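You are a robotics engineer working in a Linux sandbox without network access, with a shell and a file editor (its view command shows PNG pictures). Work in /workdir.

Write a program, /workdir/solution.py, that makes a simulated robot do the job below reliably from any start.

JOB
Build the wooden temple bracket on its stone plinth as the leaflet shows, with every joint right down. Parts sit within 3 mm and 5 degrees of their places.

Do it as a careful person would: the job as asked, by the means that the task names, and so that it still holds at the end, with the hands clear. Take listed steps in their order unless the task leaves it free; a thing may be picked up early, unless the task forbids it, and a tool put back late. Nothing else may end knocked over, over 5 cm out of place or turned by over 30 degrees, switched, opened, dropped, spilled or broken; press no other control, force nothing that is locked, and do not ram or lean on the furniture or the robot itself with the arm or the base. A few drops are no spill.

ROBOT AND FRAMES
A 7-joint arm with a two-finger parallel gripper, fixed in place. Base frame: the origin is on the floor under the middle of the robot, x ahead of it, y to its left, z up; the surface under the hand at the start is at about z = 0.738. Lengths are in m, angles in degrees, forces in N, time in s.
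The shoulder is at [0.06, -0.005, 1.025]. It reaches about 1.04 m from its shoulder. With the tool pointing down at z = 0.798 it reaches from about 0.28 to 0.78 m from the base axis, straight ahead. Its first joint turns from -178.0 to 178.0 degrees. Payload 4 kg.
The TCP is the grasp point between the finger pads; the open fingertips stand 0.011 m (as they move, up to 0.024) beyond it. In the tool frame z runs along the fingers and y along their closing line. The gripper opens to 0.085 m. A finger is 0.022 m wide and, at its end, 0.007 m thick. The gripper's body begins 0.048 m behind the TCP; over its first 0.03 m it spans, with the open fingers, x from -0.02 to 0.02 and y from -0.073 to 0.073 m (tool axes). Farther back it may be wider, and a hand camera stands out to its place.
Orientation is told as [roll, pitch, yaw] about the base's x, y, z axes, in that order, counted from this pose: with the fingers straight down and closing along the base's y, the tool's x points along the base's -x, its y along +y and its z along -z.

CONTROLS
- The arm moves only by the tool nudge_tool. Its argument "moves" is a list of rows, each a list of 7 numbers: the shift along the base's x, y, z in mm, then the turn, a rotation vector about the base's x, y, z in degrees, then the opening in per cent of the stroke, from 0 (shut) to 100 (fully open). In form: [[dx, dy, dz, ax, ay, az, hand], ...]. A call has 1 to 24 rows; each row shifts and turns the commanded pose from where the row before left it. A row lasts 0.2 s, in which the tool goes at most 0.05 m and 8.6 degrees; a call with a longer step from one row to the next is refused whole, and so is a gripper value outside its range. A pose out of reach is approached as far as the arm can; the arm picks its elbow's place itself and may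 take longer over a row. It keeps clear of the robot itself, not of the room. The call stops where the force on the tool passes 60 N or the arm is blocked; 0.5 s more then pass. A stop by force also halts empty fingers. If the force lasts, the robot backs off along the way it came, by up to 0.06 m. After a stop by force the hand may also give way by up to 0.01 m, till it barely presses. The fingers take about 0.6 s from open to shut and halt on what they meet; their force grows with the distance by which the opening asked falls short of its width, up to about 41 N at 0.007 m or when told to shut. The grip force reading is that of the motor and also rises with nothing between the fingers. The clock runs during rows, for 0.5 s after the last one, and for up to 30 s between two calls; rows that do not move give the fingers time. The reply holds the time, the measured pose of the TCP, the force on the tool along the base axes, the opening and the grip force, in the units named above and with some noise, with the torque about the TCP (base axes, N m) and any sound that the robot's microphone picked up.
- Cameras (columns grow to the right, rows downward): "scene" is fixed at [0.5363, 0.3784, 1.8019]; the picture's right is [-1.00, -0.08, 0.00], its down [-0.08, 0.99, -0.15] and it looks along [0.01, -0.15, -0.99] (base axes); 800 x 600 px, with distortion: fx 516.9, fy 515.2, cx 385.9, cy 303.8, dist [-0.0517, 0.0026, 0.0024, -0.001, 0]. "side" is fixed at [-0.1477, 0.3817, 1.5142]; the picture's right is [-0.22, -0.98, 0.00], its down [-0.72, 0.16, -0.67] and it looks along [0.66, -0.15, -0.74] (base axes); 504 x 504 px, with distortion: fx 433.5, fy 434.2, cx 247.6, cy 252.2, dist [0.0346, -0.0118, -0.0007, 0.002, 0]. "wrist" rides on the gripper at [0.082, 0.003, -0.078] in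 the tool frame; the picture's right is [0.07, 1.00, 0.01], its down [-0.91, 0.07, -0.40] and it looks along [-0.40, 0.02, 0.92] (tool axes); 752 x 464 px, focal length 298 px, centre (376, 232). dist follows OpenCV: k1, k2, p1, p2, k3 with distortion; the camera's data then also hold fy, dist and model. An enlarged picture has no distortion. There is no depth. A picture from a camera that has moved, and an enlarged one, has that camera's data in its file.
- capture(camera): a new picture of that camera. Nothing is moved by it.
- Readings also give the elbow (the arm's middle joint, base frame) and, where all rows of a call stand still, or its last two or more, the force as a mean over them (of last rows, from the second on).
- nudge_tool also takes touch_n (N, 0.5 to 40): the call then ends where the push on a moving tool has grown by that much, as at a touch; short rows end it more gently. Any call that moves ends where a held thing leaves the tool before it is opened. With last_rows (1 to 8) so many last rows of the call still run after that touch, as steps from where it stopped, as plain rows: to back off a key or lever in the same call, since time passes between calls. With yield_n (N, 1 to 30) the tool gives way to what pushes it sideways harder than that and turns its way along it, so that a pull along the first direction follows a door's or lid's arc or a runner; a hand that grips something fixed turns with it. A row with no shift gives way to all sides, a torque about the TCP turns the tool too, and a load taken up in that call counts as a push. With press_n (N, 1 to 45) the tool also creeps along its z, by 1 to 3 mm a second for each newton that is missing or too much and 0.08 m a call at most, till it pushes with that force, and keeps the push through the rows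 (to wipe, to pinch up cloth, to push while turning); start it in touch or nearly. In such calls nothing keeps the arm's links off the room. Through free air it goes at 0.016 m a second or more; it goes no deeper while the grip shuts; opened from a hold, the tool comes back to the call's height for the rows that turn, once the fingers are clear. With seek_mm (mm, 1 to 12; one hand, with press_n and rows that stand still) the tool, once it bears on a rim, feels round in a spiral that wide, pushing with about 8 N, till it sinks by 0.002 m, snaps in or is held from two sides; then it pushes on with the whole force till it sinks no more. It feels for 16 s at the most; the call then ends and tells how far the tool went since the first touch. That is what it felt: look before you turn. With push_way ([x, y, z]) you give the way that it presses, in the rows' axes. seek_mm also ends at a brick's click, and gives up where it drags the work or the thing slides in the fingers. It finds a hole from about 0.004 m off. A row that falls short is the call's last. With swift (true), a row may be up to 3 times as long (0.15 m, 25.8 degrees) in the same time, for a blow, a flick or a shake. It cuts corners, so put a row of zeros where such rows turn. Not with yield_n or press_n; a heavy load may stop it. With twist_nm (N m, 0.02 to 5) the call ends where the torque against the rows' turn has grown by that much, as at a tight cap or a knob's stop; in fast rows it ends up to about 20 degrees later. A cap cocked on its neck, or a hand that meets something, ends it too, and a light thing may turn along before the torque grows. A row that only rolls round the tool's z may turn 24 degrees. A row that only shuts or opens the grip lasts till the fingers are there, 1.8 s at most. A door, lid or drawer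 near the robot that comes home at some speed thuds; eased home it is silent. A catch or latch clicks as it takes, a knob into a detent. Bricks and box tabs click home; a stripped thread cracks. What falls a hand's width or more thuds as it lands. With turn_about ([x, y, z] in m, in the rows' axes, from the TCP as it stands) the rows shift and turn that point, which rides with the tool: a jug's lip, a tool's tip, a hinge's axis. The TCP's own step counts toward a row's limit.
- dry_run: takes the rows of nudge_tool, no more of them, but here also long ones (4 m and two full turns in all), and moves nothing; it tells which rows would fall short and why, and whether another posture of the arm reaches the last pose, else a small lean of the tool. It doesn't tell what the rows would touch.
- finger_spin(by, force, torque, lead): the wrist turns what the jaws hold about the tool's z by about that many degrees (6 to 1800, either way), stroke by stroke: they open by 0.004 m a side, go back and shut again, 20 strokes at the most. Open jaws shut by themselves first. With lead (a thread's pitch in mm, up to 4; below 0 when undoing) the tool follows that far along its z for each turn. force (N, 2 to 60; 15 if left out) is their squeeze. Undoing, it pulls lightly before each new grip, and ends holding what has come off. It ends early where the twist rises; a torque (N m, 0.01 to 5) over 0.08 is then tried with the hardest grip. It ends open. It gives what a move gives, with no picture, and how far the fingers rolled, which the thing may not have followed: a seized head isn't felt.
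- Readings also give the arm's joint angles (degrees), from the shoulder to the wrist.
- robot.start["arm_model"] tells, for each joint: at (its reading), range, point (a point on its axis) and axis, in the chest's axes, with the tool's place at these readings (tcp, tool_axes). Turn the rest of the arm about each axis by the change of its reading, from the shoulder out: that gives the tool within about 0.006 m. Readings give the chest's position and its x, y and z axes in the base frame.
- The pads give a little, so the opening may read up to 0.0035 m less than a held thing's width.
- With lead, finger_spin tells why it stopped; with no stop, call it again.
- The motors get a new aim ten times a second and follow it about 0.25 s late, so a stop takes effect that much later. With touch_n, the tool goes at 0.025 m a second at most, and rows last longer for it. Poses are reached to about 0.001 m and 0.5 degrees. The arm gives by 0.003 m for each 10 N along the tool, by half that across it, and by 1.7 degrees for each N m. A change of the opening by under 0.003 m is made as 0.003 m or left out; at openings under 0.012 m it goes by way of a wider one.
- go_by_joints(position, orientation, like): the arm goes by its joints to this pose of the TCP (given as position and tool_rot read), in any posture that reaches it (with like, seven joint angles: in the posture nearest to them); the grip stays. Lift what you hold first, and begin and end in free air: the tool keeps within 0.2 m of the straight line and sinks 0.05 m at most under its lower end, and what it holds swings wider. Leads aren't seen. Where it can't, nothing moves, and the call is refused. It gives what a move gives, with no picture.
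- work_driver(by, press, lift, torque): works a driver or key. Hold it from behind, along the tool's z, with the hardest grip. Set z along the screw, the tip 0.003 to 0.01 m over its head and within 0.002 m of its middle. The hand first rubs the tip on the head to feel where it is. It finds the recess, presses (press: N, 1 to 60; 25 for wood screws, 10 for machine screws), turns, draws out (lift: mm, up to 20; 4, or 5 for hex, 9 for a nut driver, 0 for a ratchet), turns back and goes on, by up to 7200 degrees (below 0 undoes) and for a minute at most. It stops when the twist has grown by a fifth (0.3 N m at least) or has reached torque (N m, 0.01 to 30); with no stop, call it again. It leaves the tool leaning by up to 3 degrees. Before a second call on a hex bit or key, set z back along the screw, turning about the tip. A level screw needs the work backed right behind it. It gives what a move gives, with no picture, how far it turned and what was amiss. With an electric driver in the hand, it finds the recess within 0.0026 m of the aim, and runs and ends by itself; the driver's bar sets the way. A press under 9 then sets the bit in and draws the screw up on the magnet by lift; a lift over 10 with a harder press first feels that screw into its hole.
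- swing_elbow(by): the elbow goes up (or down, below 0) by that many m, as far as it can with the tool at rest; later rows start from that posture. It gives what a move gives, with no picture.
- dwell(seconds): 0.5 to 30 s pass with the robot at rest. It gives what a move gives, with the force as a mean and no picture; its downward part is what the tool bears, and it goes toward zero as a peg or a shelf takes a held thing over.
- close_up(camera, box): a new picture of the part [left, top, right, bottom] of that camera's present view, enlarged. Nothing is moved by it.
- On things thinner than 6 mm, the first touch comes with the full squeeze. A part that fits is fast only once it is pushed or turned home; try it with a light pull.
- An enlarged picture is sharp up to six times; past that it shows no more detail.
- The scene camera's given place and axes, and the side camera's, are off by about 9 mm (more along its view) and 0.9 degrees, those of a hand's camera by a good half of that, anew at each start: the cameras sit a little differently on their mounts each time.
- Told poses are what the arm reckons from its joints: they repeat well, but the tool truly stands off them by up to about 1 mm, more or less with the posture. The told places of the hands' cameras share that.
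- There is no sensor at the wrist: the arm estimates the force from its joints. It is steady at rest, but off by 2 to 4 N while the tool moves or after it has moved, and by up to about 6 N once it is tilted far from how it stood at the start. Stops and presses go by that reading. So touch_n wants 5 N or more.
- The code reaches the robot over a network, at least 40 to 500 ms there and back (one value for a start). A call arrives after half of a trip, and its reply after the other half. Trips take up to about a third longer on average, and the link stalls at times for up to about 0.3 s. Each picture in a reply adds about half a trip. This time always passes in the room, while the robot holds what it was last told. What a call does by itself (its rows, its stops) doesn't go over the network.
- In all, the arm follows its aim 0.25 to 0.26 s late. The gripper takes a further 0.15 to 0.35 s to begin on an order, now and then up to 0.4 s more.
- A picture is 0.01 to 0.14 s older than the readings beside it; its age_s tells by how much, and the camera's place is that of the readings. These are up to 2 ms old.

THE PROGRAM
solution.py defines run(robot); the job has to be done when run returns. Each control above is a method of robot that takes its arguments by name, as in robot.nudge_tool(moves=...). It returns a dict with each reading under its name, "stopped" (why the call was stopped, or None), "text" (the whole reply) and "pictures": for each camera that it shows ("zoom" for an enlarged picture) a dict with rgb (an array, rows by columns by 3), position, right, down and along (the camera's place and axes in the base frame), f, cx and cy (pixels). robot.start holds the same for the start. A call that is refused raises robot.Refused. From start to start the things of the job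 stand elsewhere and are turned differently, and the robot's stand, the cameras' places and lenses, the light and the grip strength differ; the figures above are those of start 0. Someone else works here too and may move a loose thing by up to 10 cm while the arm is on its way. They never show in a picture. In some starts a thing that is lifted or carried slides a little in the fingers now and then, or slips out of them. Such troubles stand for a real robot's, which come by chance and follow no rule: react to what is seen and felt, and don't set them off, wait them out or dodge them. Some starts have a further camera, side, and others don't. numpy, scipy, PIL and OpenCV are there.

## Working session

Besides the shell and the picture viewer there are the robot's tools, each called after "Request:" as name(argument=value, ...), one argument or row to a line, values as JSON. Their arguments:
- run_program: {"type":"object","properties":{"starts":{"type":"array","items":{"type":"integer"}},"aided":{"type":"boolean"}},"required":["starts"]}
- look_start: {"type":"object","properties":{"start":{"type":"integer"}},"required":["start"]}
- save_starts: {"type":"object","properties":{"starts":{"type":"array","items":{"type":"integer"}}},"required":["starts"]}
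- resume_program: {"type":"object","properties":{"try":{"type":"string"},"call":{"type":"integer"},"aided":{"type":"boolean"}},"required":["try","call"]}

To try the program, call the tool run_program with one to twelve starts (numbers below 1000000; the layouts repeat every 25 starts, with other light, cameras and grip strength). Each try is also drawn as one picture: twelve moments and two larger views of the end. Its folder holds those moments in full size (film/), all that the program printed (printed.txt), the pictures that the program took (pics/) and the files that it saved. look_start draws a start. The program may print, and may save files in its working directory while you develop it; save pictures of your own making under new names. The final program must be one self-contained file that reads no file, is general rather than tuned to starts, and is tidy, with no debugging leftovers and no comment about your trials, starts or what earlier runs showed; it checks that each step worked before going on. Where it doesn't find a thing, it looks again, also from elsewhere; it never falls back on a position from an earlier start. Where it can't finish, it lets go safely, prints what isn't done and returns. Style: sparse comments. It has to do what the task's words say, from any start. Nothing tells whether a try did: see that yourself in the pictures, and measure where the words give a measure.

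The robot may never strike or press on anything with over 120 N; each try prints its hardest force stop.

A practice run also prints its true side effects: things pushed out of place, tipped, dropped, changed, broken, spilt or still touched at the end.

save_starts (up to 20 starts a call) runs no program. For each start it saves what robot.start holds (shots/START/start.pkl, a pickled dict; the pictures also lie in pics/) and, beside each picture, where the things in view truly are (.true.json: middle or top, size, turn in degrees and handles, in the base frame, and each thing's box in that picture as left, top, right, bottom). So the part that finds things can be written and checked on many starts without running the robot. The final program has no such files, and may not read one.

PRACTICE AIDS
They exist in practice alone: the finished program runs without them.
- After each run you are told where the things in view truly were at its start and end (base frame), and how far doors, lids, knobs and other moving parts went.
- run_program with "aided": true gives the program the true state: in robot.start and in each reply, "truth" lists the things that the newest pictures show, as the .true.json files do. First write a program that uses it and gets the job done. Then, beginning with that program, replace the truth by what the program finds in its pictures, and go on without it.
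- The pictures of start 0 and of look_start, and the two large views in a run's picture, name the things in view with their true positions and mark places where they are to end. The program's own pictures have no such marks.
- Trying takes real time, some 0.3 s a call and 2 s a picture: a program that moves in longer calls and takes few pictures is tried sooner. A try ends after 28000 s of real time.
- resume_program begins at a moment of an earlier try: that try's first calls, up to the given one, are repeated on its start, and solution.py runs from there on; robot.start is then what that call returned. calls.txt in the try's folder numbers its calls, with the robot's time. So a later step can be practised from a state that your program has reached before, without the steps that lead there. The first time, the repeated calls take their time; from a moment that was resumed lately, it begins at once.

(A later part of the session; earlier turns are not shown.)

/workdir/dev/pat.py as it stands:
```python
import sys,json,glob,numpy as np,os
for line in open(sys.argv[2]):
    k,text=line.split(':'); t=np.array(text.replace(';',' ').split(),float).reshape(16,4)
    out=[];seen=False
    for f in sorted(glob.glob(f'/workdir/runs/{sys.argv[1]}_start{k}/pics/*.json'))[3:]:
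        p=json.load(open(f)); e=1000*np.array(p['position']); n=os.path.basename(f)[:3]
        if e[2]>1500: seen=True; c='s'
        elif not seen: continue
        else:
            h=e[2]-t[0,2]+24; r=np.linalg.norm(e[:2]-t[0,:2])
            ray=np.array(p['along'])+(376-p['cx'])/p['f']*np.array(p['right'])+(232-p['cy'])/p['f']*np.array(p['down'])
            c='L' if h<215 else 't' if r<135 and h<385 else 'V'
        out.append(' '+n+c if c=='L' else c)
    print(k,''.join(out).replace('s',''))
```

```bash
cd /workdir && cat > /tmp/t056.txt <<'E'
127: 512 416 757 -89; 513 416 797 91; 513 417 832 0; 513 417 849 90; 513 417 849 -179; 472 416 868 -179; 594 417 903 -89; 513 458 868 -89; 555 417 868 1; 514 416 868 1; 514 416 884 -90; 514 416 884 -179; 434 415 903 -88; 513 496 903 -179; 515 336 903 -179; 514 375 868 -89
128: 560 227 773 -49; 560 228 817 41; 560 229 856 41; 560 229 876 131; 561 229 876 -139; 502 295 935 -138; 627 287 935 131; 494 170 935 131; 595 259 896 41; 561 229 896 41; 561 228 914 -49; 561 229 914 41; 591 194 896 131; 530 263 896 -49; 619 162 935 -139; 526 198 896 41
129: 516 271 764 -161; 516 271 805 -71; 516 271 842 -161; 516 271 860 19; 516 271 860 109; 595 299 916 -71; 557 286 879 -161; 542 192 916 19; 530 230 879 -71; 516 271 879 -161; 516 271 897 -161; 516 271 897 108; 475 257 879 -161; 490 350 916 -161; 502 312 879 -71; 438 244 916 109
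130: 558 377 775 -14; 558 377 820 -14; 558 377 859 75; 558 377 878 -14; 558 377 878 -104; 570 422 899 -105; 644 355 938 -105; 579 463 938 165; 472 400 938 -104; 558 377 899 -15; 558 377 917 -15; 558 377 917 -104; 546 332 899 76; 513 389 899 -15; 536 291 938 166; 603 365 899 165
131: 645 318 765 -50; 645 318 805 131; 646 318 841 -49; 646 318 859 131; 646 318 859 41; 618 350 877 -49; 593 379 913 41; 614 290 877 41; 678 346 877 -139; 646 318 877 -139; 646 318 894 131; 645 318 894 41; 706 371 913 -49; 673 286 877 131; 585 264 913 131; 699 257 913 41
132: 622 314 755 -18; 622 315 794 72; 622 315 828 162; 622 315 845 -18; 622 315 845 72; 609 276 862 72; 597 241 897 162; 647 389 897 162; 695 291 897 72; 622 315 862 -108; 622 315 879 162; 622 315 879 -108; 634 353 862 71; 661 302 862 -18; 547 339 897 72; 583 328 862 -18
133: 571 159 762 -176; 571 158 805 94; 570 158 843 4; 571 158 862 5; 570 158 862 95; 566 203 881 -85; 656 166 919 -86; 563 244 919 4; 578 73 919 -176; 570 158 881 -85; 570 159 899 5; 570 159 899 95; 485 151 919 94; 575 113 882 95; 526 155 882 -175; 615 162 882 5
134: 432 208 762 169; 432 207 807 79; 432 207 846 79; 432 208 865 -10; 432 208 865 -100; 386 216 886 -10; 345 223 925 -100; 416 120 925 -11; 440 253 886 -100; 432 208 886 -10; 432 208 904 -10; 432 208 904 80; 423 162 886 80; 447 295 925 170; 519 192 925 -100; 478 200 886 170
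135: 538 290 757 180; 539 290 799 -90; 539 290 837 0; 539 290 856 180; 539 290 856 89; 540 376 913 179; 625 290 913 -90; 538 206 913 -1; 495 291 875 180; 539 290 875 -90; 540 291 893 180; 539 291 893 89; 539 245 875 -90; 455 291 913 90; 540 334 875 89; 584 290 875 180
136: 605 215 765 -29; 605 215 806 151; 605 216 842 -28; 605 215 860 -28; 605 216 860 -118; 677 176 914 -118; 644 287 914 151; 585 178 879 62; 643 195 879 -29; 605 215 879 151; 605 215 895 151; 605 215 895 62; 566 143 914 -29; 626 253 879 62; 533 255 914 -118; 568 236 879 151
137: 569 363 769 151; 569 362 812 -28; 569 362 850 -118; 569 362 869 -28; 569 362 869 -118; 548 322 889 -118; 494 402 927 62; 529 383 889 152; 590 402 889 62; 569 362 889 152; 569 362 907 152; 569 361 907 -118; 645 320 927 62; 609 341 889 -28; 529 285 927 151; 609 437 927 -28
138: 553 311 760 58; 553 311 803 58; 553 311 841 148; 553 311 860 -121; 553 310 860 -32; 597 384 918 149; 529 272 880 -121; 480 356 918 -122; 576 349 880 59; 553 310 880 59; 553 310 898 -121; 553 310 898 -32; 626 264 918 58; 592 286 880 148; 515 334 880 148; 508 236 918 -32
E
wc -c runs/056_*/printed.txt; python dev/meas2.py 056 /tmp/t056.txt; python dev/pat.py 056 /tmp/t056.txt | sed 's/ [0-9]*Ltttt\b//g; s/ [0-9]*LVVVV\b//g'
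```

```text
0 runs/056_start127/printed.txt
0 runs/056_start128/printed.txt
0 runs/056_start129/printed.txt
0 runs/056_start130/printed.txt
0 runs/056_start131/printed.txt
0 runs/056_start132/printed.txt
0 runs/056_start133/printed.txt
0 runs/056_start134/printed.txt
0 runs/056_start135/printed.txt
0 runs/056_start136/printed.txt
0 runs/056_start137/printed.txt
0 runs/056_start138/printed.txt
0 total
start127 yaw -88.65 s 0.976/0.977 truth 2.6 | pictures: top blocks 1.9 beams 1.1 shift truth [1.7 0. ] pics [ 0.8 -0. ]
start128 yaw -48.55 s 1.080/1.082 truth 2.0 | pictures: top blocks 0.8 beams 1.3 shift truth [0.5 1.2] pics [0.5 0.1]
start129 yaw -161.30 s 1.014/1.013 truth 1.3 | pictures: top blocks 1.1 beams 0.7 shift truth [0.2 0.2] pics [0.4 0.2]
start130 yaw -14.49 s 1.083/1.082 truth 1.2 | pictures: top blocks 1.2 beams 1.1 shift truth [-0.2  0.2] pics [ 0.6 -0.6]
start131 yaw -49.33 s 0.985/0.987 truth 1.9 | pictures: top blocks 2.2 beams 1.0 shift truth [ 0.8 -0.2] pics [ 0.4 -1. ]
start132 yaw -17.81 s 0.951/0.950 truth 1.5 | pictures: top blocks 1.1 beams 0.8 shift truth [-0.5  0.7] pics [-0.5 -0. ]
start133 yaw -175.94 s 1.047/1.047 truth 1.9 | pictures: top blocks 1.4 beams 0.8 shift truth [-0.5 -0.2] pics [-0.   0.4]
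start134 yaw 169.21 s 1.081/1.078 truth 1.6 | pictures: top blocks 1.6 beams 0.7 shift truth [-0.2 -0.2] pics [-0.3  0.5]
start135 yaw 179.70 s 1.037/1.040 truth 2.0 | pictures: top blocks 2.0 beams 2.2 shift truth [1.2 0.8] pics [1.  1.1]
start136 yaw -28.29 s 1.000/1.000 truth 1.2 | pictures: top blocks 0.4 beams 1.1 shift truth [0.  0.2] pics [ 0.3 -0. ]
start137 yaw 151.45 s 1.048/1.051 truth 2.5 | pictures: top blocks 1.9 beams 1.8 shift truth [ 0.2 -1.7] pics [ 0.3 -1. ]
start138 yaw 58.55 s 1.053/1.053 truth 2.1 | pictures: top blocks 2.0 beams 1.9 shift truth [-0.2 -1. ] pics [ 0.7 -1.1]
127  076L 085L 095L 102L 106L 108L 112L 115Ltt 129Lt 434LttttVVV 461LttttVVV
128  069Lt 080L 083Lt 178Lttttt 403Lttttt 427LttttVVV 457LVVtVVV 481L 487LVVVVVV 510LttttVVVtVVV
129  074L 082L 089L 091L 095L 099Ltt 112Lt 180Ltt 192Lt 332LVVV 344L 347L 352L 432LVVVVVVVV 466LttttVVV
130  068L 077L 080L 083L 086Lt 341LtVVV 418LttttVVV 447LttttVVV
131  066L 073L 080L 083Lt 090Ltt 105Lt 239Lttttttt 283Lttttt 345LVttt 425LttttVVVt 459LVVV 474LttttVVV 502LttttVVV
132  066L 074L 077L 080L 083L 087Ltt 100Lt 402LttttVVV 430LttttVVV
133  067L 075L 085L 092L 096L 098Lt 105Ltt 118Lt 328LVVVVV 425LttttVVV 453LVVVVVVV
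134 VtV 079Lt 090L 093Lt 413LttttVVV 441LttttVVV
135 VtVtV 094L 101L 108L 111L 114L 119Ltt 132Lt 303LttttVVV 421LVVVVVt 459LVtVVVV 484LttttVVV 512LVVVVVV 538LttttVVVtVVV
136  078L 086L 092L 095L 098L 102Ltt 114Lt 347LttVt 420LttttVVV 449LttttVVVtVVV
137 Vtt 076LVtVVVV 100L 103L 107L 109Lt 119L 122Lt 304Lttttttttt 342LVVV 357Ltttttttttt 398LVVV 413Lttttttttttt 455LVVV 470LttttVVV 606LtttttVVV 637LttttVVV
138 V 072L 079L 088Lt 099L 102Lt 374LttttVtVVVVtVV 441LttttVVV 470LttttVVV
```

```bash
cd /workdir && ls runs/056_start137/ runs/056_start137/film; python -c "
from PIL import Image
im=Image.open('runs/056_start137/film.png'); print(im.size)"; cat /tmp/seq.py; cat dev/pat.py
```

```text
runs/056_start137/:
calls.txt
film
film.png
pics
printed.txt
solution.py

runs/056_start137/film:
00_0s.png
01_56s.png
02_93s.png
03_130s.png
04_191s.png
05_276s.png
06_382s.png
07_533s.png
08_740s.png
09_872s.png
10_1022s.png
11_1143s.png
(1280, 1000)
import sys,glob,cv2,numpy as np,os
run=sys.argv[1]; ims=[]
for spec in sys.argv[2:]:
    k,rng=spec.split(':'); d=f'runs/{run}_start{k}'
    files={int(os.path.basename(f).split('_')[0]):f for f in glob.glob(d+'/pics/*.png')}
    a,b=map(int,rng.split('-'))
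    ns=[n for n in sorted(files) if a<=n<=b]; print(k,ns)
    for n in ns:
        im=cv2.resize(cv2.imread(files[n]),(320,198)); cv2.putText(im,f'{k}:{n}',(3,16),0,0.55,(0,0,255),2); ims.append(im)
while len(ims)%5: ims.append(ims[0]*0)
cv2.imwrite('/tmp/m.png',np.vstack([np.hstack(ims[i:i+5]) for i in range(0,len(ims),5)]))
import sys,json,glob,numpy as np,os
for line in open(sys.argv[2]):
    k,text=line.split(':'); t=np.array(text.replace(';',' ').split(),float).reshape(16,4)
    out=[];seen=False
    for f in sorted(glob.glob(f'/workdir/runs/{sys.argv[1]}_start{k}/pics/*.json'))[3:]:
        p=json.load(open(f)); e=1000*np.array(p['position']); n=os.path.basename(f)[:3]
        if e[2]>1500: seen=True; c='s'
        elif not seen: continue
        else:
            h=e[2]-t[0,2]+24; r=np.linalg.norm(e[:2]-t[0,:2])
            ray=np.array(p['along'])+(376-p['cx'])/p['f']*np.array(p['right'])+(232-p['cy'])/p['f']*np.array(p['down'])
            c='L' if h<215 else 't' if r<135 and h<385 else 'V'
        out.append(' '+n+c if c=='L' else c)
    print(k,''.join(out).replace('s',''))
```

View /workdir/runs/056_start137/film.png

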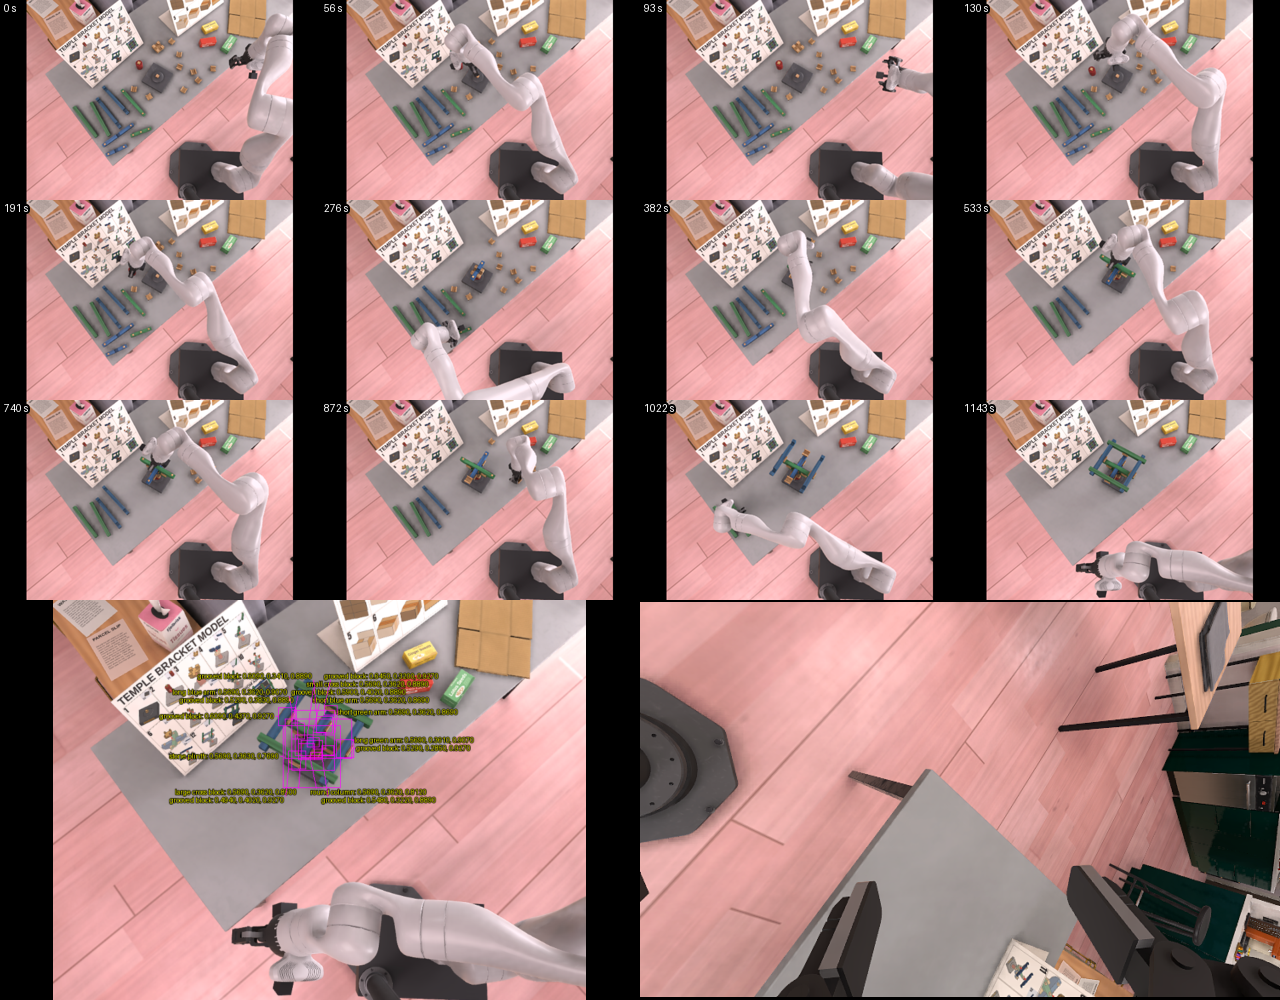

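```bash
cd /workdir && cmp solution.py /tmp/final_056.py && echo same && python /tmp/seq.py 056 137:300-500; sed -n 280,470p runs/056_start137/calls.txt | cut -c1-110 | awk '{printf "%s | ", $0} NR%3==0 {print ""}' | head -70
```

```text
same
137 [300, 304, 313, 316, 319, 322, 325, 328, 332, 335, 338, 342, 350, 352, 355, 357, 365, 368, 371, 374, 377, 381, 385, 388, 391, 394, 398, 406, 409, 411, 413, 420, 423, 426, 429, 432, 435, 438, 441, 444, 447, 451, 455, 462, 465, 467, 470, 476, 481, 484, 487, 490, 494, 496, 498]
280 514.1 s nudge_tool | 281 515.0 s nudge_tool | 282 515.2 s close_up | 
283 518.3 s nudge_tool | 284 520.0 s nudge_tool | 285 520.3 s close_up | 
286 521.4 s nudge_tool | 287 522.6 s nudge_tool | 288 522.8 s close_up | 
289 528.5 s nudge_tool | 290 529.4 s nudge_tool | 291 529.6 s close_up | 
292 532.7 s nudge_tool | 293 534.5 s nudge_tool | 294 534.7 s close_up | 
295 536.0 s nudge_tool | 296 537.1 s nudge_tool | 297 537.4 s close_up | 
298 543.0 s nudge_tool | 299 544.0 s nudge_tool | 300 544.2 s close_up | 
301 547.3 s nudge_tool | 302 548.9 s nudge_tool | 303 553.7 s nudge_tool | 
304 553.9 s close_up | 305 555.2 s nudge_tool | 306 557.7 s nudge_tool | 
307 559.7 s nudge_tool | 308 561.6 s nudge_tool | 309 562.9 s nudge_tool | 
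310 567.3 s nudge_tool | 311 567.5 s close_up | 312 571.6 s nudge_tool | 
313 571.9 s close_up | 314 577.7 s nudge_tool | 315 580.2 s nudge_tool | 
316 580.5 s close_up | 317 587.0 s nudge_tool | 318 587.3 s close_up | 
319 589.0 s nudge_tool | 320 590.1 s nudge_tool | 321 592.0 s nudge_tool | 
322 593.7 s nudge_tool | 323 595.0 s nudge_tool | 324 599.8 s nudge_tool | 
325 600.0 s close_up | 326 601.2 s nudge_tool | 327 602.4 s nudge_tool | 
328 602.6 s close_up | 329 603.6 s nudge_tool | 330 604.8 s nudge_tool | 
331 605.0 s close_up | 332 610.7 s nudge_tool | 333 611.6 s nudge_tool | 
334 611.8 s close_up | 335 614.9 s nudge_tool | 336 616.6 s nudge_tool | 
337 616.9 s close_up | 338 618.0 s nudge_tool | 339 619.2 s nudge_tool | 
340 620.3 s nudge_tool | 341 620.5 s close_up | 342 626.2 s nudge_tool | 
343 627.1 s nudge_tool | 344 627.4 s close_up | 345 630.4 s nudge_tool | 
346 632.2 s nudge_tool | 347 632.4 s close_up | 348 633.6 s nudge_tool | 
349 634.7 s nudge_tool | 350 635.1 s close_up | 351 640.8 s nudge_tool | 
352 641.8 s nudge_tool | 353 642.1 s close_up | 354 645.1 s nudge_tool | 
355 646.7 s nudge_tool | 356 651.4 s nudge_tool | 357 651.6 s close_up | 
358 652.9 s nudge_tool | 359 655.4 s nudge_tool | 360 657.4 s nudge_tool | 
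361 659.4 s nudge_tool | 362 660.7 s nudge_tool | 363 664.8 s nudge_tool | 
364 665.0 s close_up | 365 671.0 s nudge_tool | 366 674.9 s nudge_tool | 
367 675.2 s close_up | 368 680.1 s nudge_tool | 369 680.4 s close_up | 
370 686.6 s nudge_tool | 371 686.9 s close_up | 372 688.5 s nudge_tool | 
373 690.5 s nudge_tool | 374 692.0 s nudge_tool | 375 693.3 s nudge_tool | 
376 698.1 s nudge_tool | 377 698.3 s close_up | 378 699.4 s nudge_tool | 
379 700.6 s nudge_tool | 380 700.8 s close_up | 381 701.9 s nudge_tool | 
382 703.0 s nudge_tool | 383 703.2 s close_up | 384 704.3 s nudge_tool | 
385 705.6 s nudge_tool | 386 705.9 s close_up | 387 711.5 s nudge_tool | 
388 712.6 s nudge_tool | 389 712.9 s close_up | 390 715.9 s nudge_tool | 
391 717.7 s nudge_tool | 392 717.9 s close_up | 393 719.1 s nudge_tool | 
394 720.2 s nudge_tool | 395 720.5 s close_up | 396 726.1 s nudge_tool | 
397 727.0 s nudge_tool | 398 727.3 s close_up | 399 730.3 s nudge_tool | 
400 732.1 s nudge_tool | 401 732.3 s close_up | 402 733.5 s nudge_tool | 
403 734.6 s nudge_tool | 404 734.8 s close_up | 405 740.5 s nudge_tool | 
406 741.4 s nudge_tool | 407 741.6 s close_up | 408 744.7 s nudge_tool | 
409 746.2 s nudge_tool | 410 751.0 s nudge_tool | 411 751.2 s close_up | 
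412 752.5 s nudge_tool | 413 755.0 s nudge_tool | 414 756.6 s nudge_tool | 
415 758.5 s nudge_tool | 416 759.8 s nudge_tool | 417 764.1 s nudge_tool | 
418 764.4 s close_up | 419 770.2 s nudge_tool | 420 772.1 s nudge_tool | 
421 772.3 s close_up | 422 777.3 s nudge_tool | 423 777.5 s close_up | 
424 783.7 s nudge_tool | 425 783.9 s close_up | 426 785.6 s nudge_tool | 
427 787.5 s nudge_tool | 428 789.1 s nudge_tool | 429 790.4 s nudge_tool | 
430 795.1 s nudge_tool | 431 795.4 s close_up | 432 796.5 s nudge_tool | 
433 797.7 s nudge_tool | 434 798.8 s nudge_tool | 435 799.9 s nudge_tool | 
436 800.2 s close_up | 437 805.8 s nudge_tool | 438 806.8 s nudge_tool | 
439 807.0 s close_up | 440 808.8 s nudge_tool | 441 810.7 s nudge_tool | 
442 810.9 s close_up | 443 812.4 s nudge_tool | 444 816.5 s nudge_tool | 
445 816.8 s close_up | 446 822.6 s nudge_tool | 447 826.5 s nudge_tool | 
448 826.8 s close_up | 449 831.7 s nudge_tool | 450 832.0 s close_up | 
451 837.3 s nudge_tool | 452 837.5 s close_up | 453 839.0 s nudge_tool | 
454 841.0 s nudge_tool | 455 842.5 s nudge_tool | 456 843.6 s nudge_tool | 
457 848.6 s nudge_tool | 458 848.9 s close_up | 459 850.0 s nudge_tool | 
460 851.1 s nudge_tool | 461 851.3 s close_up | 462 856.0 s nudge_tool | 
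463 856.2 s close_up | 464 858.1 s nudge_tool | 465 860.0 s nudge_tool | 
466 860.3 s close_up | 467 861.6 s nudge_tool | 468 866.0 s nudge_tool | 
469 866.2 s close_up | 470 867.7 s nudge_tool | 
```

View /tmp/m.png

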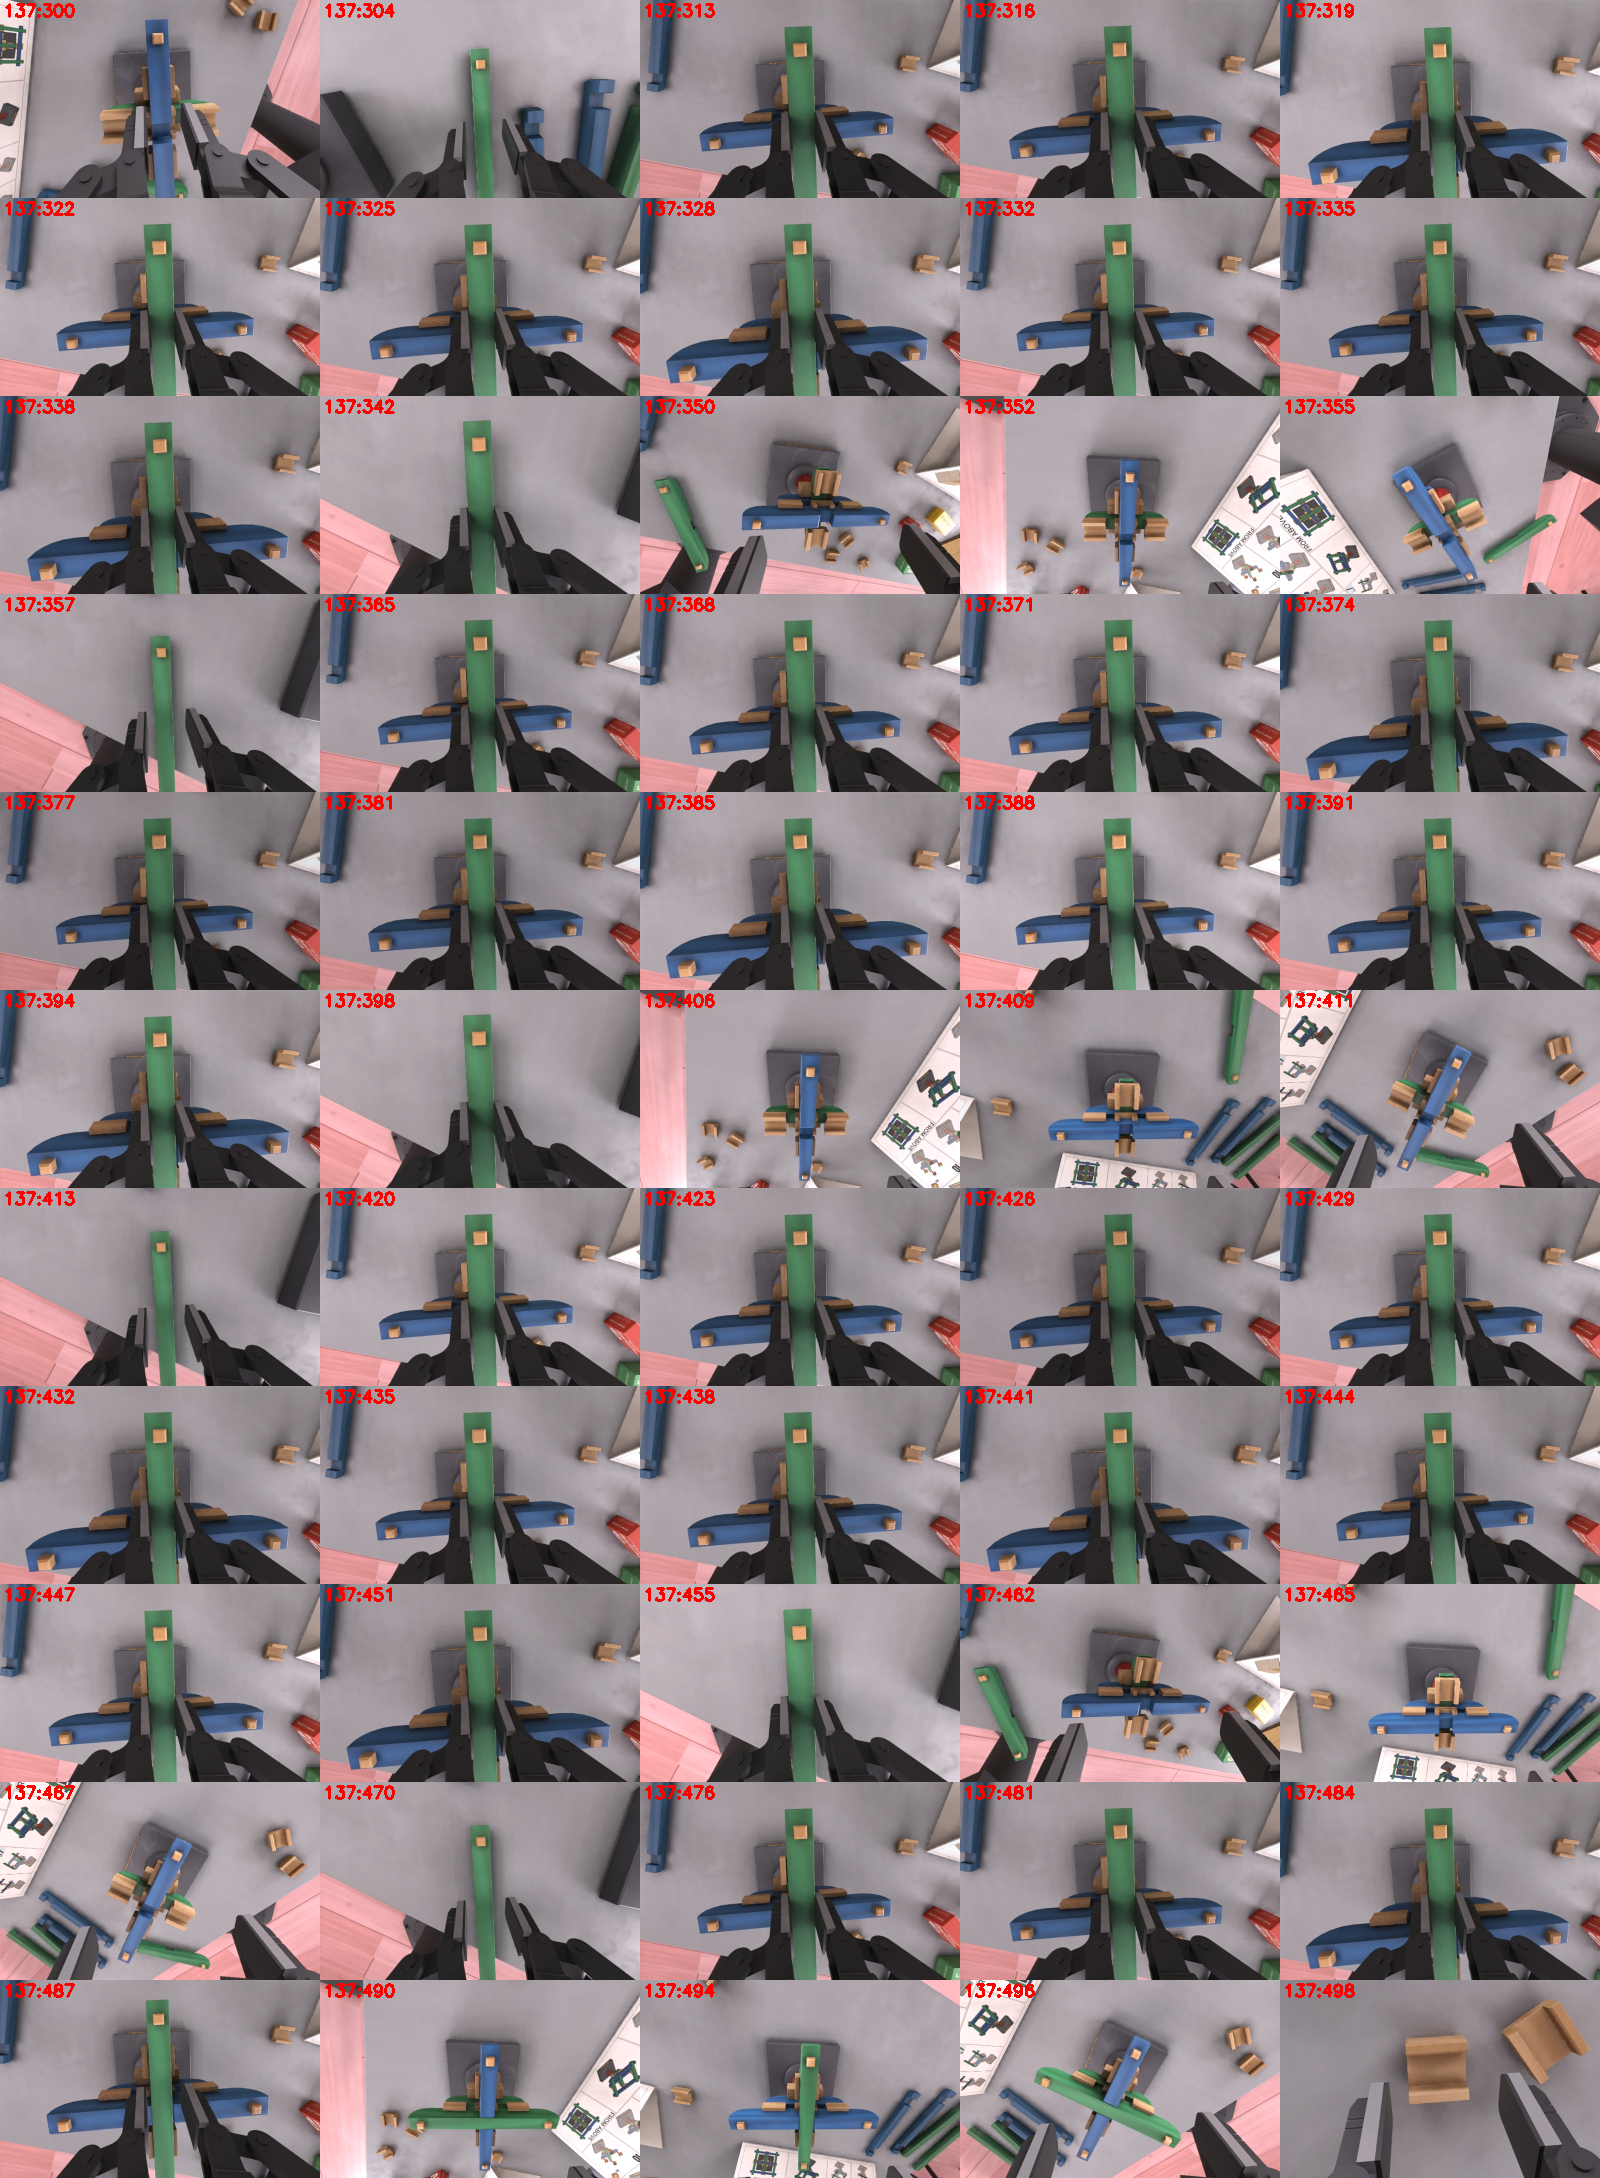

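```bash
cd /workdir && sed -n 1905,2197p solution.py
```

```text
    yield 0, 0, bite + 1, 0
    for k, share in enumerate(np.linspace(0.08, 1, 15)):
        yield *fan((bite + 0.5 - 4.5 * share) * Z, [90 * k], [0.9 * min(1, 5 * share, 3 - 3 * share)])[0], 0


def weaving(bite):
    """Such rows for a green beam. The blue beams tip sooner than slide, so the laps must be felt for:
    the notches rub on the blue stubs till they straddle them, slide inward, and swing till each lap falls in."""
    way = [(0, 7, 2 * bite + 2, 0)]
    way += [(along, 7 + 1.5 * (-1) ** k, 2 * bite + max(0.5 - 1.5 * k, -4), 0)
            for k, along in enumerate((0, 0, 0, 0, 1.4, 0, -1.4, 0))]
    way += [(0, 4, bite + 1, 0), (0, 0.5, bite - 1.5, 0)]
    way += [(0, 0, 0.7 * bite * (1 - k / 8), (1.8 - 0.15 * k) * (-1) ** k) for k in range(9)]
    return [row for a, b in zip(way, way[1:]) for row in (a, np.add(a, b) / 2)] + way[-1:]


class Builder(Site):
    def __init__(self, arm):
        super().__init__(arm)
        self.width, self.shut_in, self.takedowns, self.truings, self.swing = 0.0, None, 0, 0, 2.5

    def placing(self, space, held, width, seat, margin, most, like=None):
        """The least cost of seating a part that is held so, with that much lean at most, and the part's pose for it."""
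        options, poses = [], alike(self.nominal(seat))
        for pose in poses if like is None else [nearest(poses, like)]:
            tool = pose @ inverse(held)
            lean = space.workable(tool, seat.entry + 4, most) if tool[2, 2] < -0.65 else None
            if lean is not None and not space.blocked(tool := self.arm.leaned(tool, most), width + 7, margin):
                options.append((0.6 * lean + (abs(self.arm.posture(tool)[1]) / 300) ** 2, pose))
        return min(options, key=lambda option: option[0], default=None)

    def picking(self, space, grasp):
        """The further cost of taking a part so, or None if the hand can't. From under the eaves it draws it out."""
        def in_open(shift, load=None):
            out = frame(shift) @ tool
            return space.workable(out, 30) is not None and not space.blocked(out, grasp.width + 14, 3, load)

        tool, part, load, hover = grasp.tool, grasp.part, grasp.part.at(grasp.hold), grasp.depth + HOVER
        if space.sunk(tool, grasp.width + 4, 0.5) or space.workable(tool, hover) is None:
            return None
        cost = 3 * sum(np.abs(apply(tool - other, box([0], (0, 50), (0, -50)))).max() < 20 for other in self.shunned)
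        grasp.way, grasp.clear, grasp.draw = Z, hover, []
        grasp.gap = not space.roofed(part) and space.room(tool, grasp.width, load, 500 * Z)
        if grasp.gap:
            return cost + 8 / grasp.gap ** 2
        grasp.way, back = -tool[:3, 2], -DRAW * tool[:3, 2]
        if grasp.way[2] <= 0.97 and in_open(back, load) and not space.roofed(part.at(frame(back) @ part.pose)):
            grasp.clear, grasp.draw, grasp.gap = DRAW, [back], space.room(tool, grasp.width, load, back)
            if grasp.gap:
                return cost + 3 + 8 / grasp.gap ** 2
        grasp.clear = space.roofed(part) and next((far for far in (hover, DRAW) if in_open(far * grasp.way)), None)
        grasp.gap = grasp.clear and space.room(tool, grasp.width, None, grasp.clear * grasp.way)
        for lift, shift in space.exits(part) if grasp.gap else []:
            if (in_open(lift + shift, load) and not space.blocked(tool, grasp.width, 0.5, load, lift)
                    and not space.blocked(frame(lift) @ tool, grasp.width, 2, ray=shift)):
                grasp.draw = [lift, lift + shift]
                return cost + 6 + 8 / grasp.gap ** 2
        return None

    def plan_direct(self, part, seat, instead=None, also=()):
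        space, later = self.space(instead or part), self.space(instead or part, also)

        def judge(grasp):
            cost = self.in_sight(grasp) and self.picking(later, grasp)
            placing = cost and self.placing(space, grasp.hold, grasp.width, seat, 1.2, 10)
            return placing and (cost + placing[0], placing[1])

        return cheapest([grasp for grasp in grasps(part) if grasp.hold[2, 2] < -0.65], judge)

    def in_sight(self, grasp):
        """Whether the camera sees an end, peg or notch of a bar that is held so, even after a slide."""
        shape, view = grasp.part.shape, self.arm.preview("wrist", np.eye(4))
        across, on_top = np.abs(shape.ways[:, 1]) > 0.9, shape.points[:, 2] > shape.body.high[2] - 1
        marks = grasp.part.at(grasp.hold).world(shape.points[shape.sharp & across & on_top])
        return not shape.is_bar or ((marks[:, 0] > 12) & view.shows(marks + 12 * X)).any()

    def free_spots(self, space, grasp, attitude):
        """Places on the table where a part can be set down from this grasp, the nearest first."""
        kind, centre, opening = grasp.part.kind, self.plinth.pose[:3, 3], grasp.width + 4
        if space.sunk(laid(kind, self.scale, attitude, centre).pose @ inverse(grasp.hold), opening, 0.3):
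            return
        spots = centre + box(span(400, 20), span(400, 20), [0])
        away, out = np.linalg.norm(spots - centre, axis=1), np.linalg.norm((spots - self.arm.shoulder)[:, :2], axis=1)
        room = cKDTree(space.points[:, :2]).query(spots[:, :2])[0]
        costs = np.linalg.norm(spots - grasp.part.centre, axis=1) + 0.3 * away + 0.7 * np.abs(out - 560)
        costs -= 5 * np.minimum(room, grasp.part.radius + 40)
        good = (self.beyond(spots) == 0) & (away > 170) & (out < 740) & (room > 24)
        for spot in spots[good][np.argsort(costs[good])][:60]:
            for yaw in sorted(span(165, 15), key=abs):
                part = laid(kind, self.scale, turn(yaw * Z) @ attitude, spot)
                tool, hull = part.pose @ inverse(grasp.hold), envelope(kind, self.scale)
                poses = [tool, frame(sweep(tool)) @ tool] if sweep(tool).any() else [tool]
                if (all(space.workable(pose, 40) is not None for pose in poses)
                        and not space.passage(hull, frame(sweep(tool) / 4) @ part.pose, 14, 500 * Z)
                        and not space.passage(hull, frame(sweep(tool) / 2) @ part.pose, 14, 500 * Z)
                        and not any(space.blocked(raised(pose, 5), opening, 5) for pose in poses)):
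                    yield part

    def plan_staging(self, part, also=()):
        """A grasp and a place on the table where the part lies more upright, or can be taken better."""
        space = self.space(part)
        seat = next(seat for seat in self.seats if seat.kind == part.kind and not seat.part)

        def rights(grasp):
            there = laid(part.kind, self.scale, grasp.attitudes()[0], self.plinth.pose[:3, 3])
            return (tilt_of(there.pose) < tilt_of(grasp.part.pose) - 20 and self.picking(space, grasp)
                    and not space.sunk(there.pose @ inverse(grasp.hold), grasp.width + 4, 0.3))

        def handy(there):
            if self.is_ready(there):
                grasp = self.plan_direct(there, seat, part, also)[1]
                return grasp and not grasp.draw
            gains = stuck or tilt_of(there.pose) < tilt_of(part.pose) - 20
            return abs(wrap(tilt_of(there.pose), 90)) > 20 or gains and any(map(rights, grasps(there)))

        def judge(grasp):
            if cost := self.picking(space, grasp):
                for attitude in grasp.attitudes()[:1 if self.is_ready(part) else None]:
                    for there in filter(handy, itertools.islice(self.free_spots(space, grasp, attitude), 0, 60, 5)):
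                        return cost + (tilt_of(attitude) - tilt_of(grasp.attitudes()[0])) / 4, there
            return None

        options = [grasp for grasp in grasps(part, by_ends=True) if grasp.attitudes()]
        stuck = self.is_ready(part) or self.is_aloft(part) or not any(map(rights, options))
        for grasp in options:
            grasp.cost += tilt_of(grasp.attitudes()[0]) / 4
        return cheapest(options, judge)

    def locate(self, part):
        """Looks closely at a loose part."""
        view = self.arm.look(part.bounds, border=22)
        twins, others = [part.at(part.pose), part.at(part.pose)], [p for p in self.parts if p is not part]
        for twin, reach in zip(twins, (1.2, 7)):
            search([view], loose(twin, 1, 1), [reach, reach, 0, 0, 0, 3 if part.shape.is_bar else 10], 1.2, others)
            fit([view], [twin], [loose(twin, 3, 5, 0.5, 0.1)], others)
        twin = max(twins, key=lambda p: p.quality)
        if twin.quality < 0.7:
            raise Trouble(f"the {part.kind} is not where it was")
        part.pose = twin.pose

    def see_held(self, view, others=()):
        """Measures how the part sits in the fingers."""
        tool, held = self.arm.pose, self.held
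        if self.arm.opening < 4:
            raise Trouble(f"the {held.kind} has slipped out")
        pads = tool @ frame((fingertip(self.arm.opening) - 7) * Z)
        spin = 4 if held.kind == "column" else 0
        trials = []
        for reach, pitch in ((1.5, 0), (9, 0), (9, -9), (9, 9), (12, -20), (12, 20)):
            part = held.at(pads @ turn(pitch * Y) @ inverse(pads) @ tool @ held.pose)
            slide = [reach, 1, reach, 0, min(reach, 6), 0]
            search([view], Freedom([part], pads, [1] * 6), slide, reach / 9 + 0.6, others)
            fit([view], [part], [Freedom([part], pads, [1, 0.5, 1, 0.15, 1, 0.25]),
                                 Freedom([part], part.pose, [0, 0, 0, 0, 0, spin])], others)
            trials.append(part)
            if part.quality > 0.8:
                break
        part = max(trials, key=lambda p: p.quality + 0.05 * (p is trials[0]))
        if part.quality < 0.55:
            raise Trouble(f"the {held.kind} does not sit right in the fingers")
        held.pose = inverse(tool) @ part.pose
        return part

    def take_hold(self, grasp):
        arm, part, clear, hover = self.arm, grasp.part, grasp.clear, grasp.depth + HOVER
        self.travel(grasp.backed(clear), grasp.width + 2 * grasp.gap)
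        try:
            if clear > hover:
                arm.home_in(grasp.backed(hover), 2, pace=15)
            self.locate(part)
            arm.home_in(grasp.backed(grasp.depth + 8), 0.8)
            if not arm.follow([grasp.tool], pace=4, touch_n=9):
                raise Trouble(f"the fingers met something at the {part.kind}")
            arm.grip(0)
            if not -4.5 < arm.opening - grasp.width < 2:
                arm.grip(max(arm.opening, grasp.width) + 2 * grasp.gap)
                raise Trouble(f"the fingers missed the {part.kind}")
        except Trouble:
            if part in self.loose:
                self.lose(part)
            self.shunned.append(grasp.tool)
            arm.follow([grasp.backed(clear)], pace=15)
            raise

    def pick(self, grasp):
        arm, part = self.arm, grasp.part
        self.take_hold(grasp)
        self.loose.remove(part)
        self.held, self.width = part.at(grasp.hold), arm.opening
        shifts = grasp.draw or [(14 if self.is_ready(part) else grasp.clear) * Z]
        if not arm.follow([frame(shift) @ grasp.tool for shift in shifts], pace=7):
            raise Trouble(f"the {part.kind} did not come up")

    def rise(self, height, pace):
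        poses = [self.arm.leaned(raised(self.arm.aim, z), 25) for z in np.linspace(0, height, 6)[1:]]
        self.arm.follow([pose for pose in poses if pose is not None], pace=pace, rest=1)

    def set_down(self, there):
        arm, tool = self.arm, there.pose @ inverse(self.held.pose)
        self.travel(raised(tool, 22))
        with contextlib.suppress(Trouble):
            self.see_held(arm.look(self.held.at(arm.pose @ self.held.pose).bounds), self.parts)
        tool, space = there.pose @ inverse(self.held.pose), self.space()
        if arm.opening < 4 or space.workable(tool, 22) is None or space.blocked(tool, self.width + 4, -1):
            raise Trouble(f"the {there.kind} has slid in the fingers")
        arm.home_in(raised(tool, 14), 1.5)
        arm.follow([raised(tool, -0.5)], pace=2, rest=1, touch_n=8)
        if sweep(tool).any():
            arm.follow([frame(sweep(tool)) @ arm.aim], arm.opening + 4, pace=9)
        else:
            arm.grip(arm.opening + 10)
        self.held = None
        self.rise(35, 10)
        self.loose.append(there)
        if not self.is_ready(there):
            self.lose(there)

    def match_tower(self, view, seats, others):
        """The woodwork as a picture shows it; empty unless it, and the parts in these seats, are in place."""
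        twins = {seat: seat.part.at(seat.part.pose) for seat in self.seats[len(self.tower) > 1:] if seat.part}
        others = [*others, *self.loose] + [self.plinth] * (len(self.tower) > 1)
        group, axis = list(twins.values()), frame(self.plinth.centre)
        search([view], Freedom(group, axis, [1] * 6), [2.8, 2.8, 0, 0, 0, 0], 0.7, others)
        self.fit_tower([view], twins, [Freedom(group, axis, [0.7, 0.7, 0, 0, 0, 0.05])], others)
        amiss = any(p.quality < 0.8 * p.shape.fair_match and p.evidence > 25 for s, p in twins.items() if s in seats)
        return {} if amiss or sum(p.evidence * (p.shape.fair_match - p.quality) for p in group) > 8 else twins

    def see_tower(self, view, seats, others=()):
        twins = self.match_tower(view, seats, others)
        for seat, twin in twins.items():
            seat.part.pose = twin.pose
        return bool(twins)

    def sight(self, seat):
        """Sees the held part and its seat in one picture; gives the part and the picture."""
        part = self.held.at(self.arm.pose @ self.held.pose)
        view = self.arm.look(np.vstack([part.bounds, self.nominal(seat).bounds]), border=8 if part.shape.is_bar else 22)
        part = self.see_held(view, self.tower)
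        return part, view

    def goal(self, seat, like=None):
        """The target, turned that way round which suits the present hold, or else most like the given pose."""
        placing = self.placing(self.space(), self.held.pose, self.width, seat, 0.0, 13, like)
        if not placing:
            raise Trouble(f"the {seat.kind} can't be seated as it is held")
        return self.held.at(nearest(alike(self.target(seat)), placing[1]))

    def over(self, pose, height):
        tool = self.arm.leaned(raised(pose @ inverse(self.held.pose), height), 19, pose[:3, 3] + height * Z)
        if tool is None:
            raise Trouble("the seat is out of reach")
        return tool

    def approach(self, seat):
        """Comes over the seat; a broad part stays a little back, so that the camera sees the tenon."""
        goal, space = self.goal(seat), self.space()
        tool = self.over(goal.pose, seat.entry * self.scale + 16)
        back = frame(-(goal.shape.high[0] + 8) * unit(tool[:3, 0] * (1, 1, 0))) @ tool
        if seat.step <= 3 and space.workable(back, 0) is not None and not space.blocked(back, self.width, 3, self.held):
            tool = back
        self.travel(tool)
        part, view = self.sight(seat)
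        if not self.see_tower(view, seat.joints, [part]):
            self.doubt = True
            raise Trouble("the tower is not as it was")

    def eased(self, seat, goal):
        """The goal, brought towards square, so that the joints below come to the middle of their play."""
        nominal, shift = self.nominal(seat), self.shift_of(10) if "beam" in seat.kind else self.shift_of(2) / 2
        step = inverse(goal) @ frame(shift) @ nearest(alike(nominal), goal)
        limits = np.array([2.5, 0.4, 0] if seat.kind == "green beam" else [1, 1, 0] if seat.central else [0.4, 0.4, 0])
        return goal @ frame(np.clip(step[:3, 3], -limits, limits)) @ turn(np.clip(turn_of(step)[2], -0.5, 0.5) * Z)

    def lower(self, seat, offset):
        """One try at the joint, that far off its middle; tells whether the part went right down."""
        arm, entry, bite = self.arm, seat.entry * self.scale, seat.bite * self.scale
        for _ in range(3):
            goal, before = self.goal(seat, arm.pose @ self.held.pose), self.held.bounds
            start = goal.pose @ frame(np.r_[offset, 0])
            arm.follow([self.over(start, entry + 8)], pace=15)
            arm.home_in(self.over(start, entry + 3), 0.6)
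            self.sight(seat)
            if np.abs(apply(arm.pose, self.held.bounds) - apply(arm.pose, before)).max(0) @ (1, 1, 0.4) < 1:
                break
        outward = np.copysign(1, start[:3, 1] @ (goal.centre - self.plinth.centre))
        poses = [self.over(start @ frame((along, outward * across, 0)) @ turn(yaw * Z), height)
                 for along, across, height, yaw in (weaving if seat.kind == "green beam" else circling)(bite)]
        end = self.eased(seat, goal.pose)
        arm.follow(poses + [self.over(end, 1), self.over(end, 0)], pace=3,
                   touch_n=14 if seat.central else 8, rest=1)
        part, view = self.sight(seat)
        return part.centre[2] - goal.centre[2] < 2.5 and self.match_tower(view, seat.joints, [part])
```

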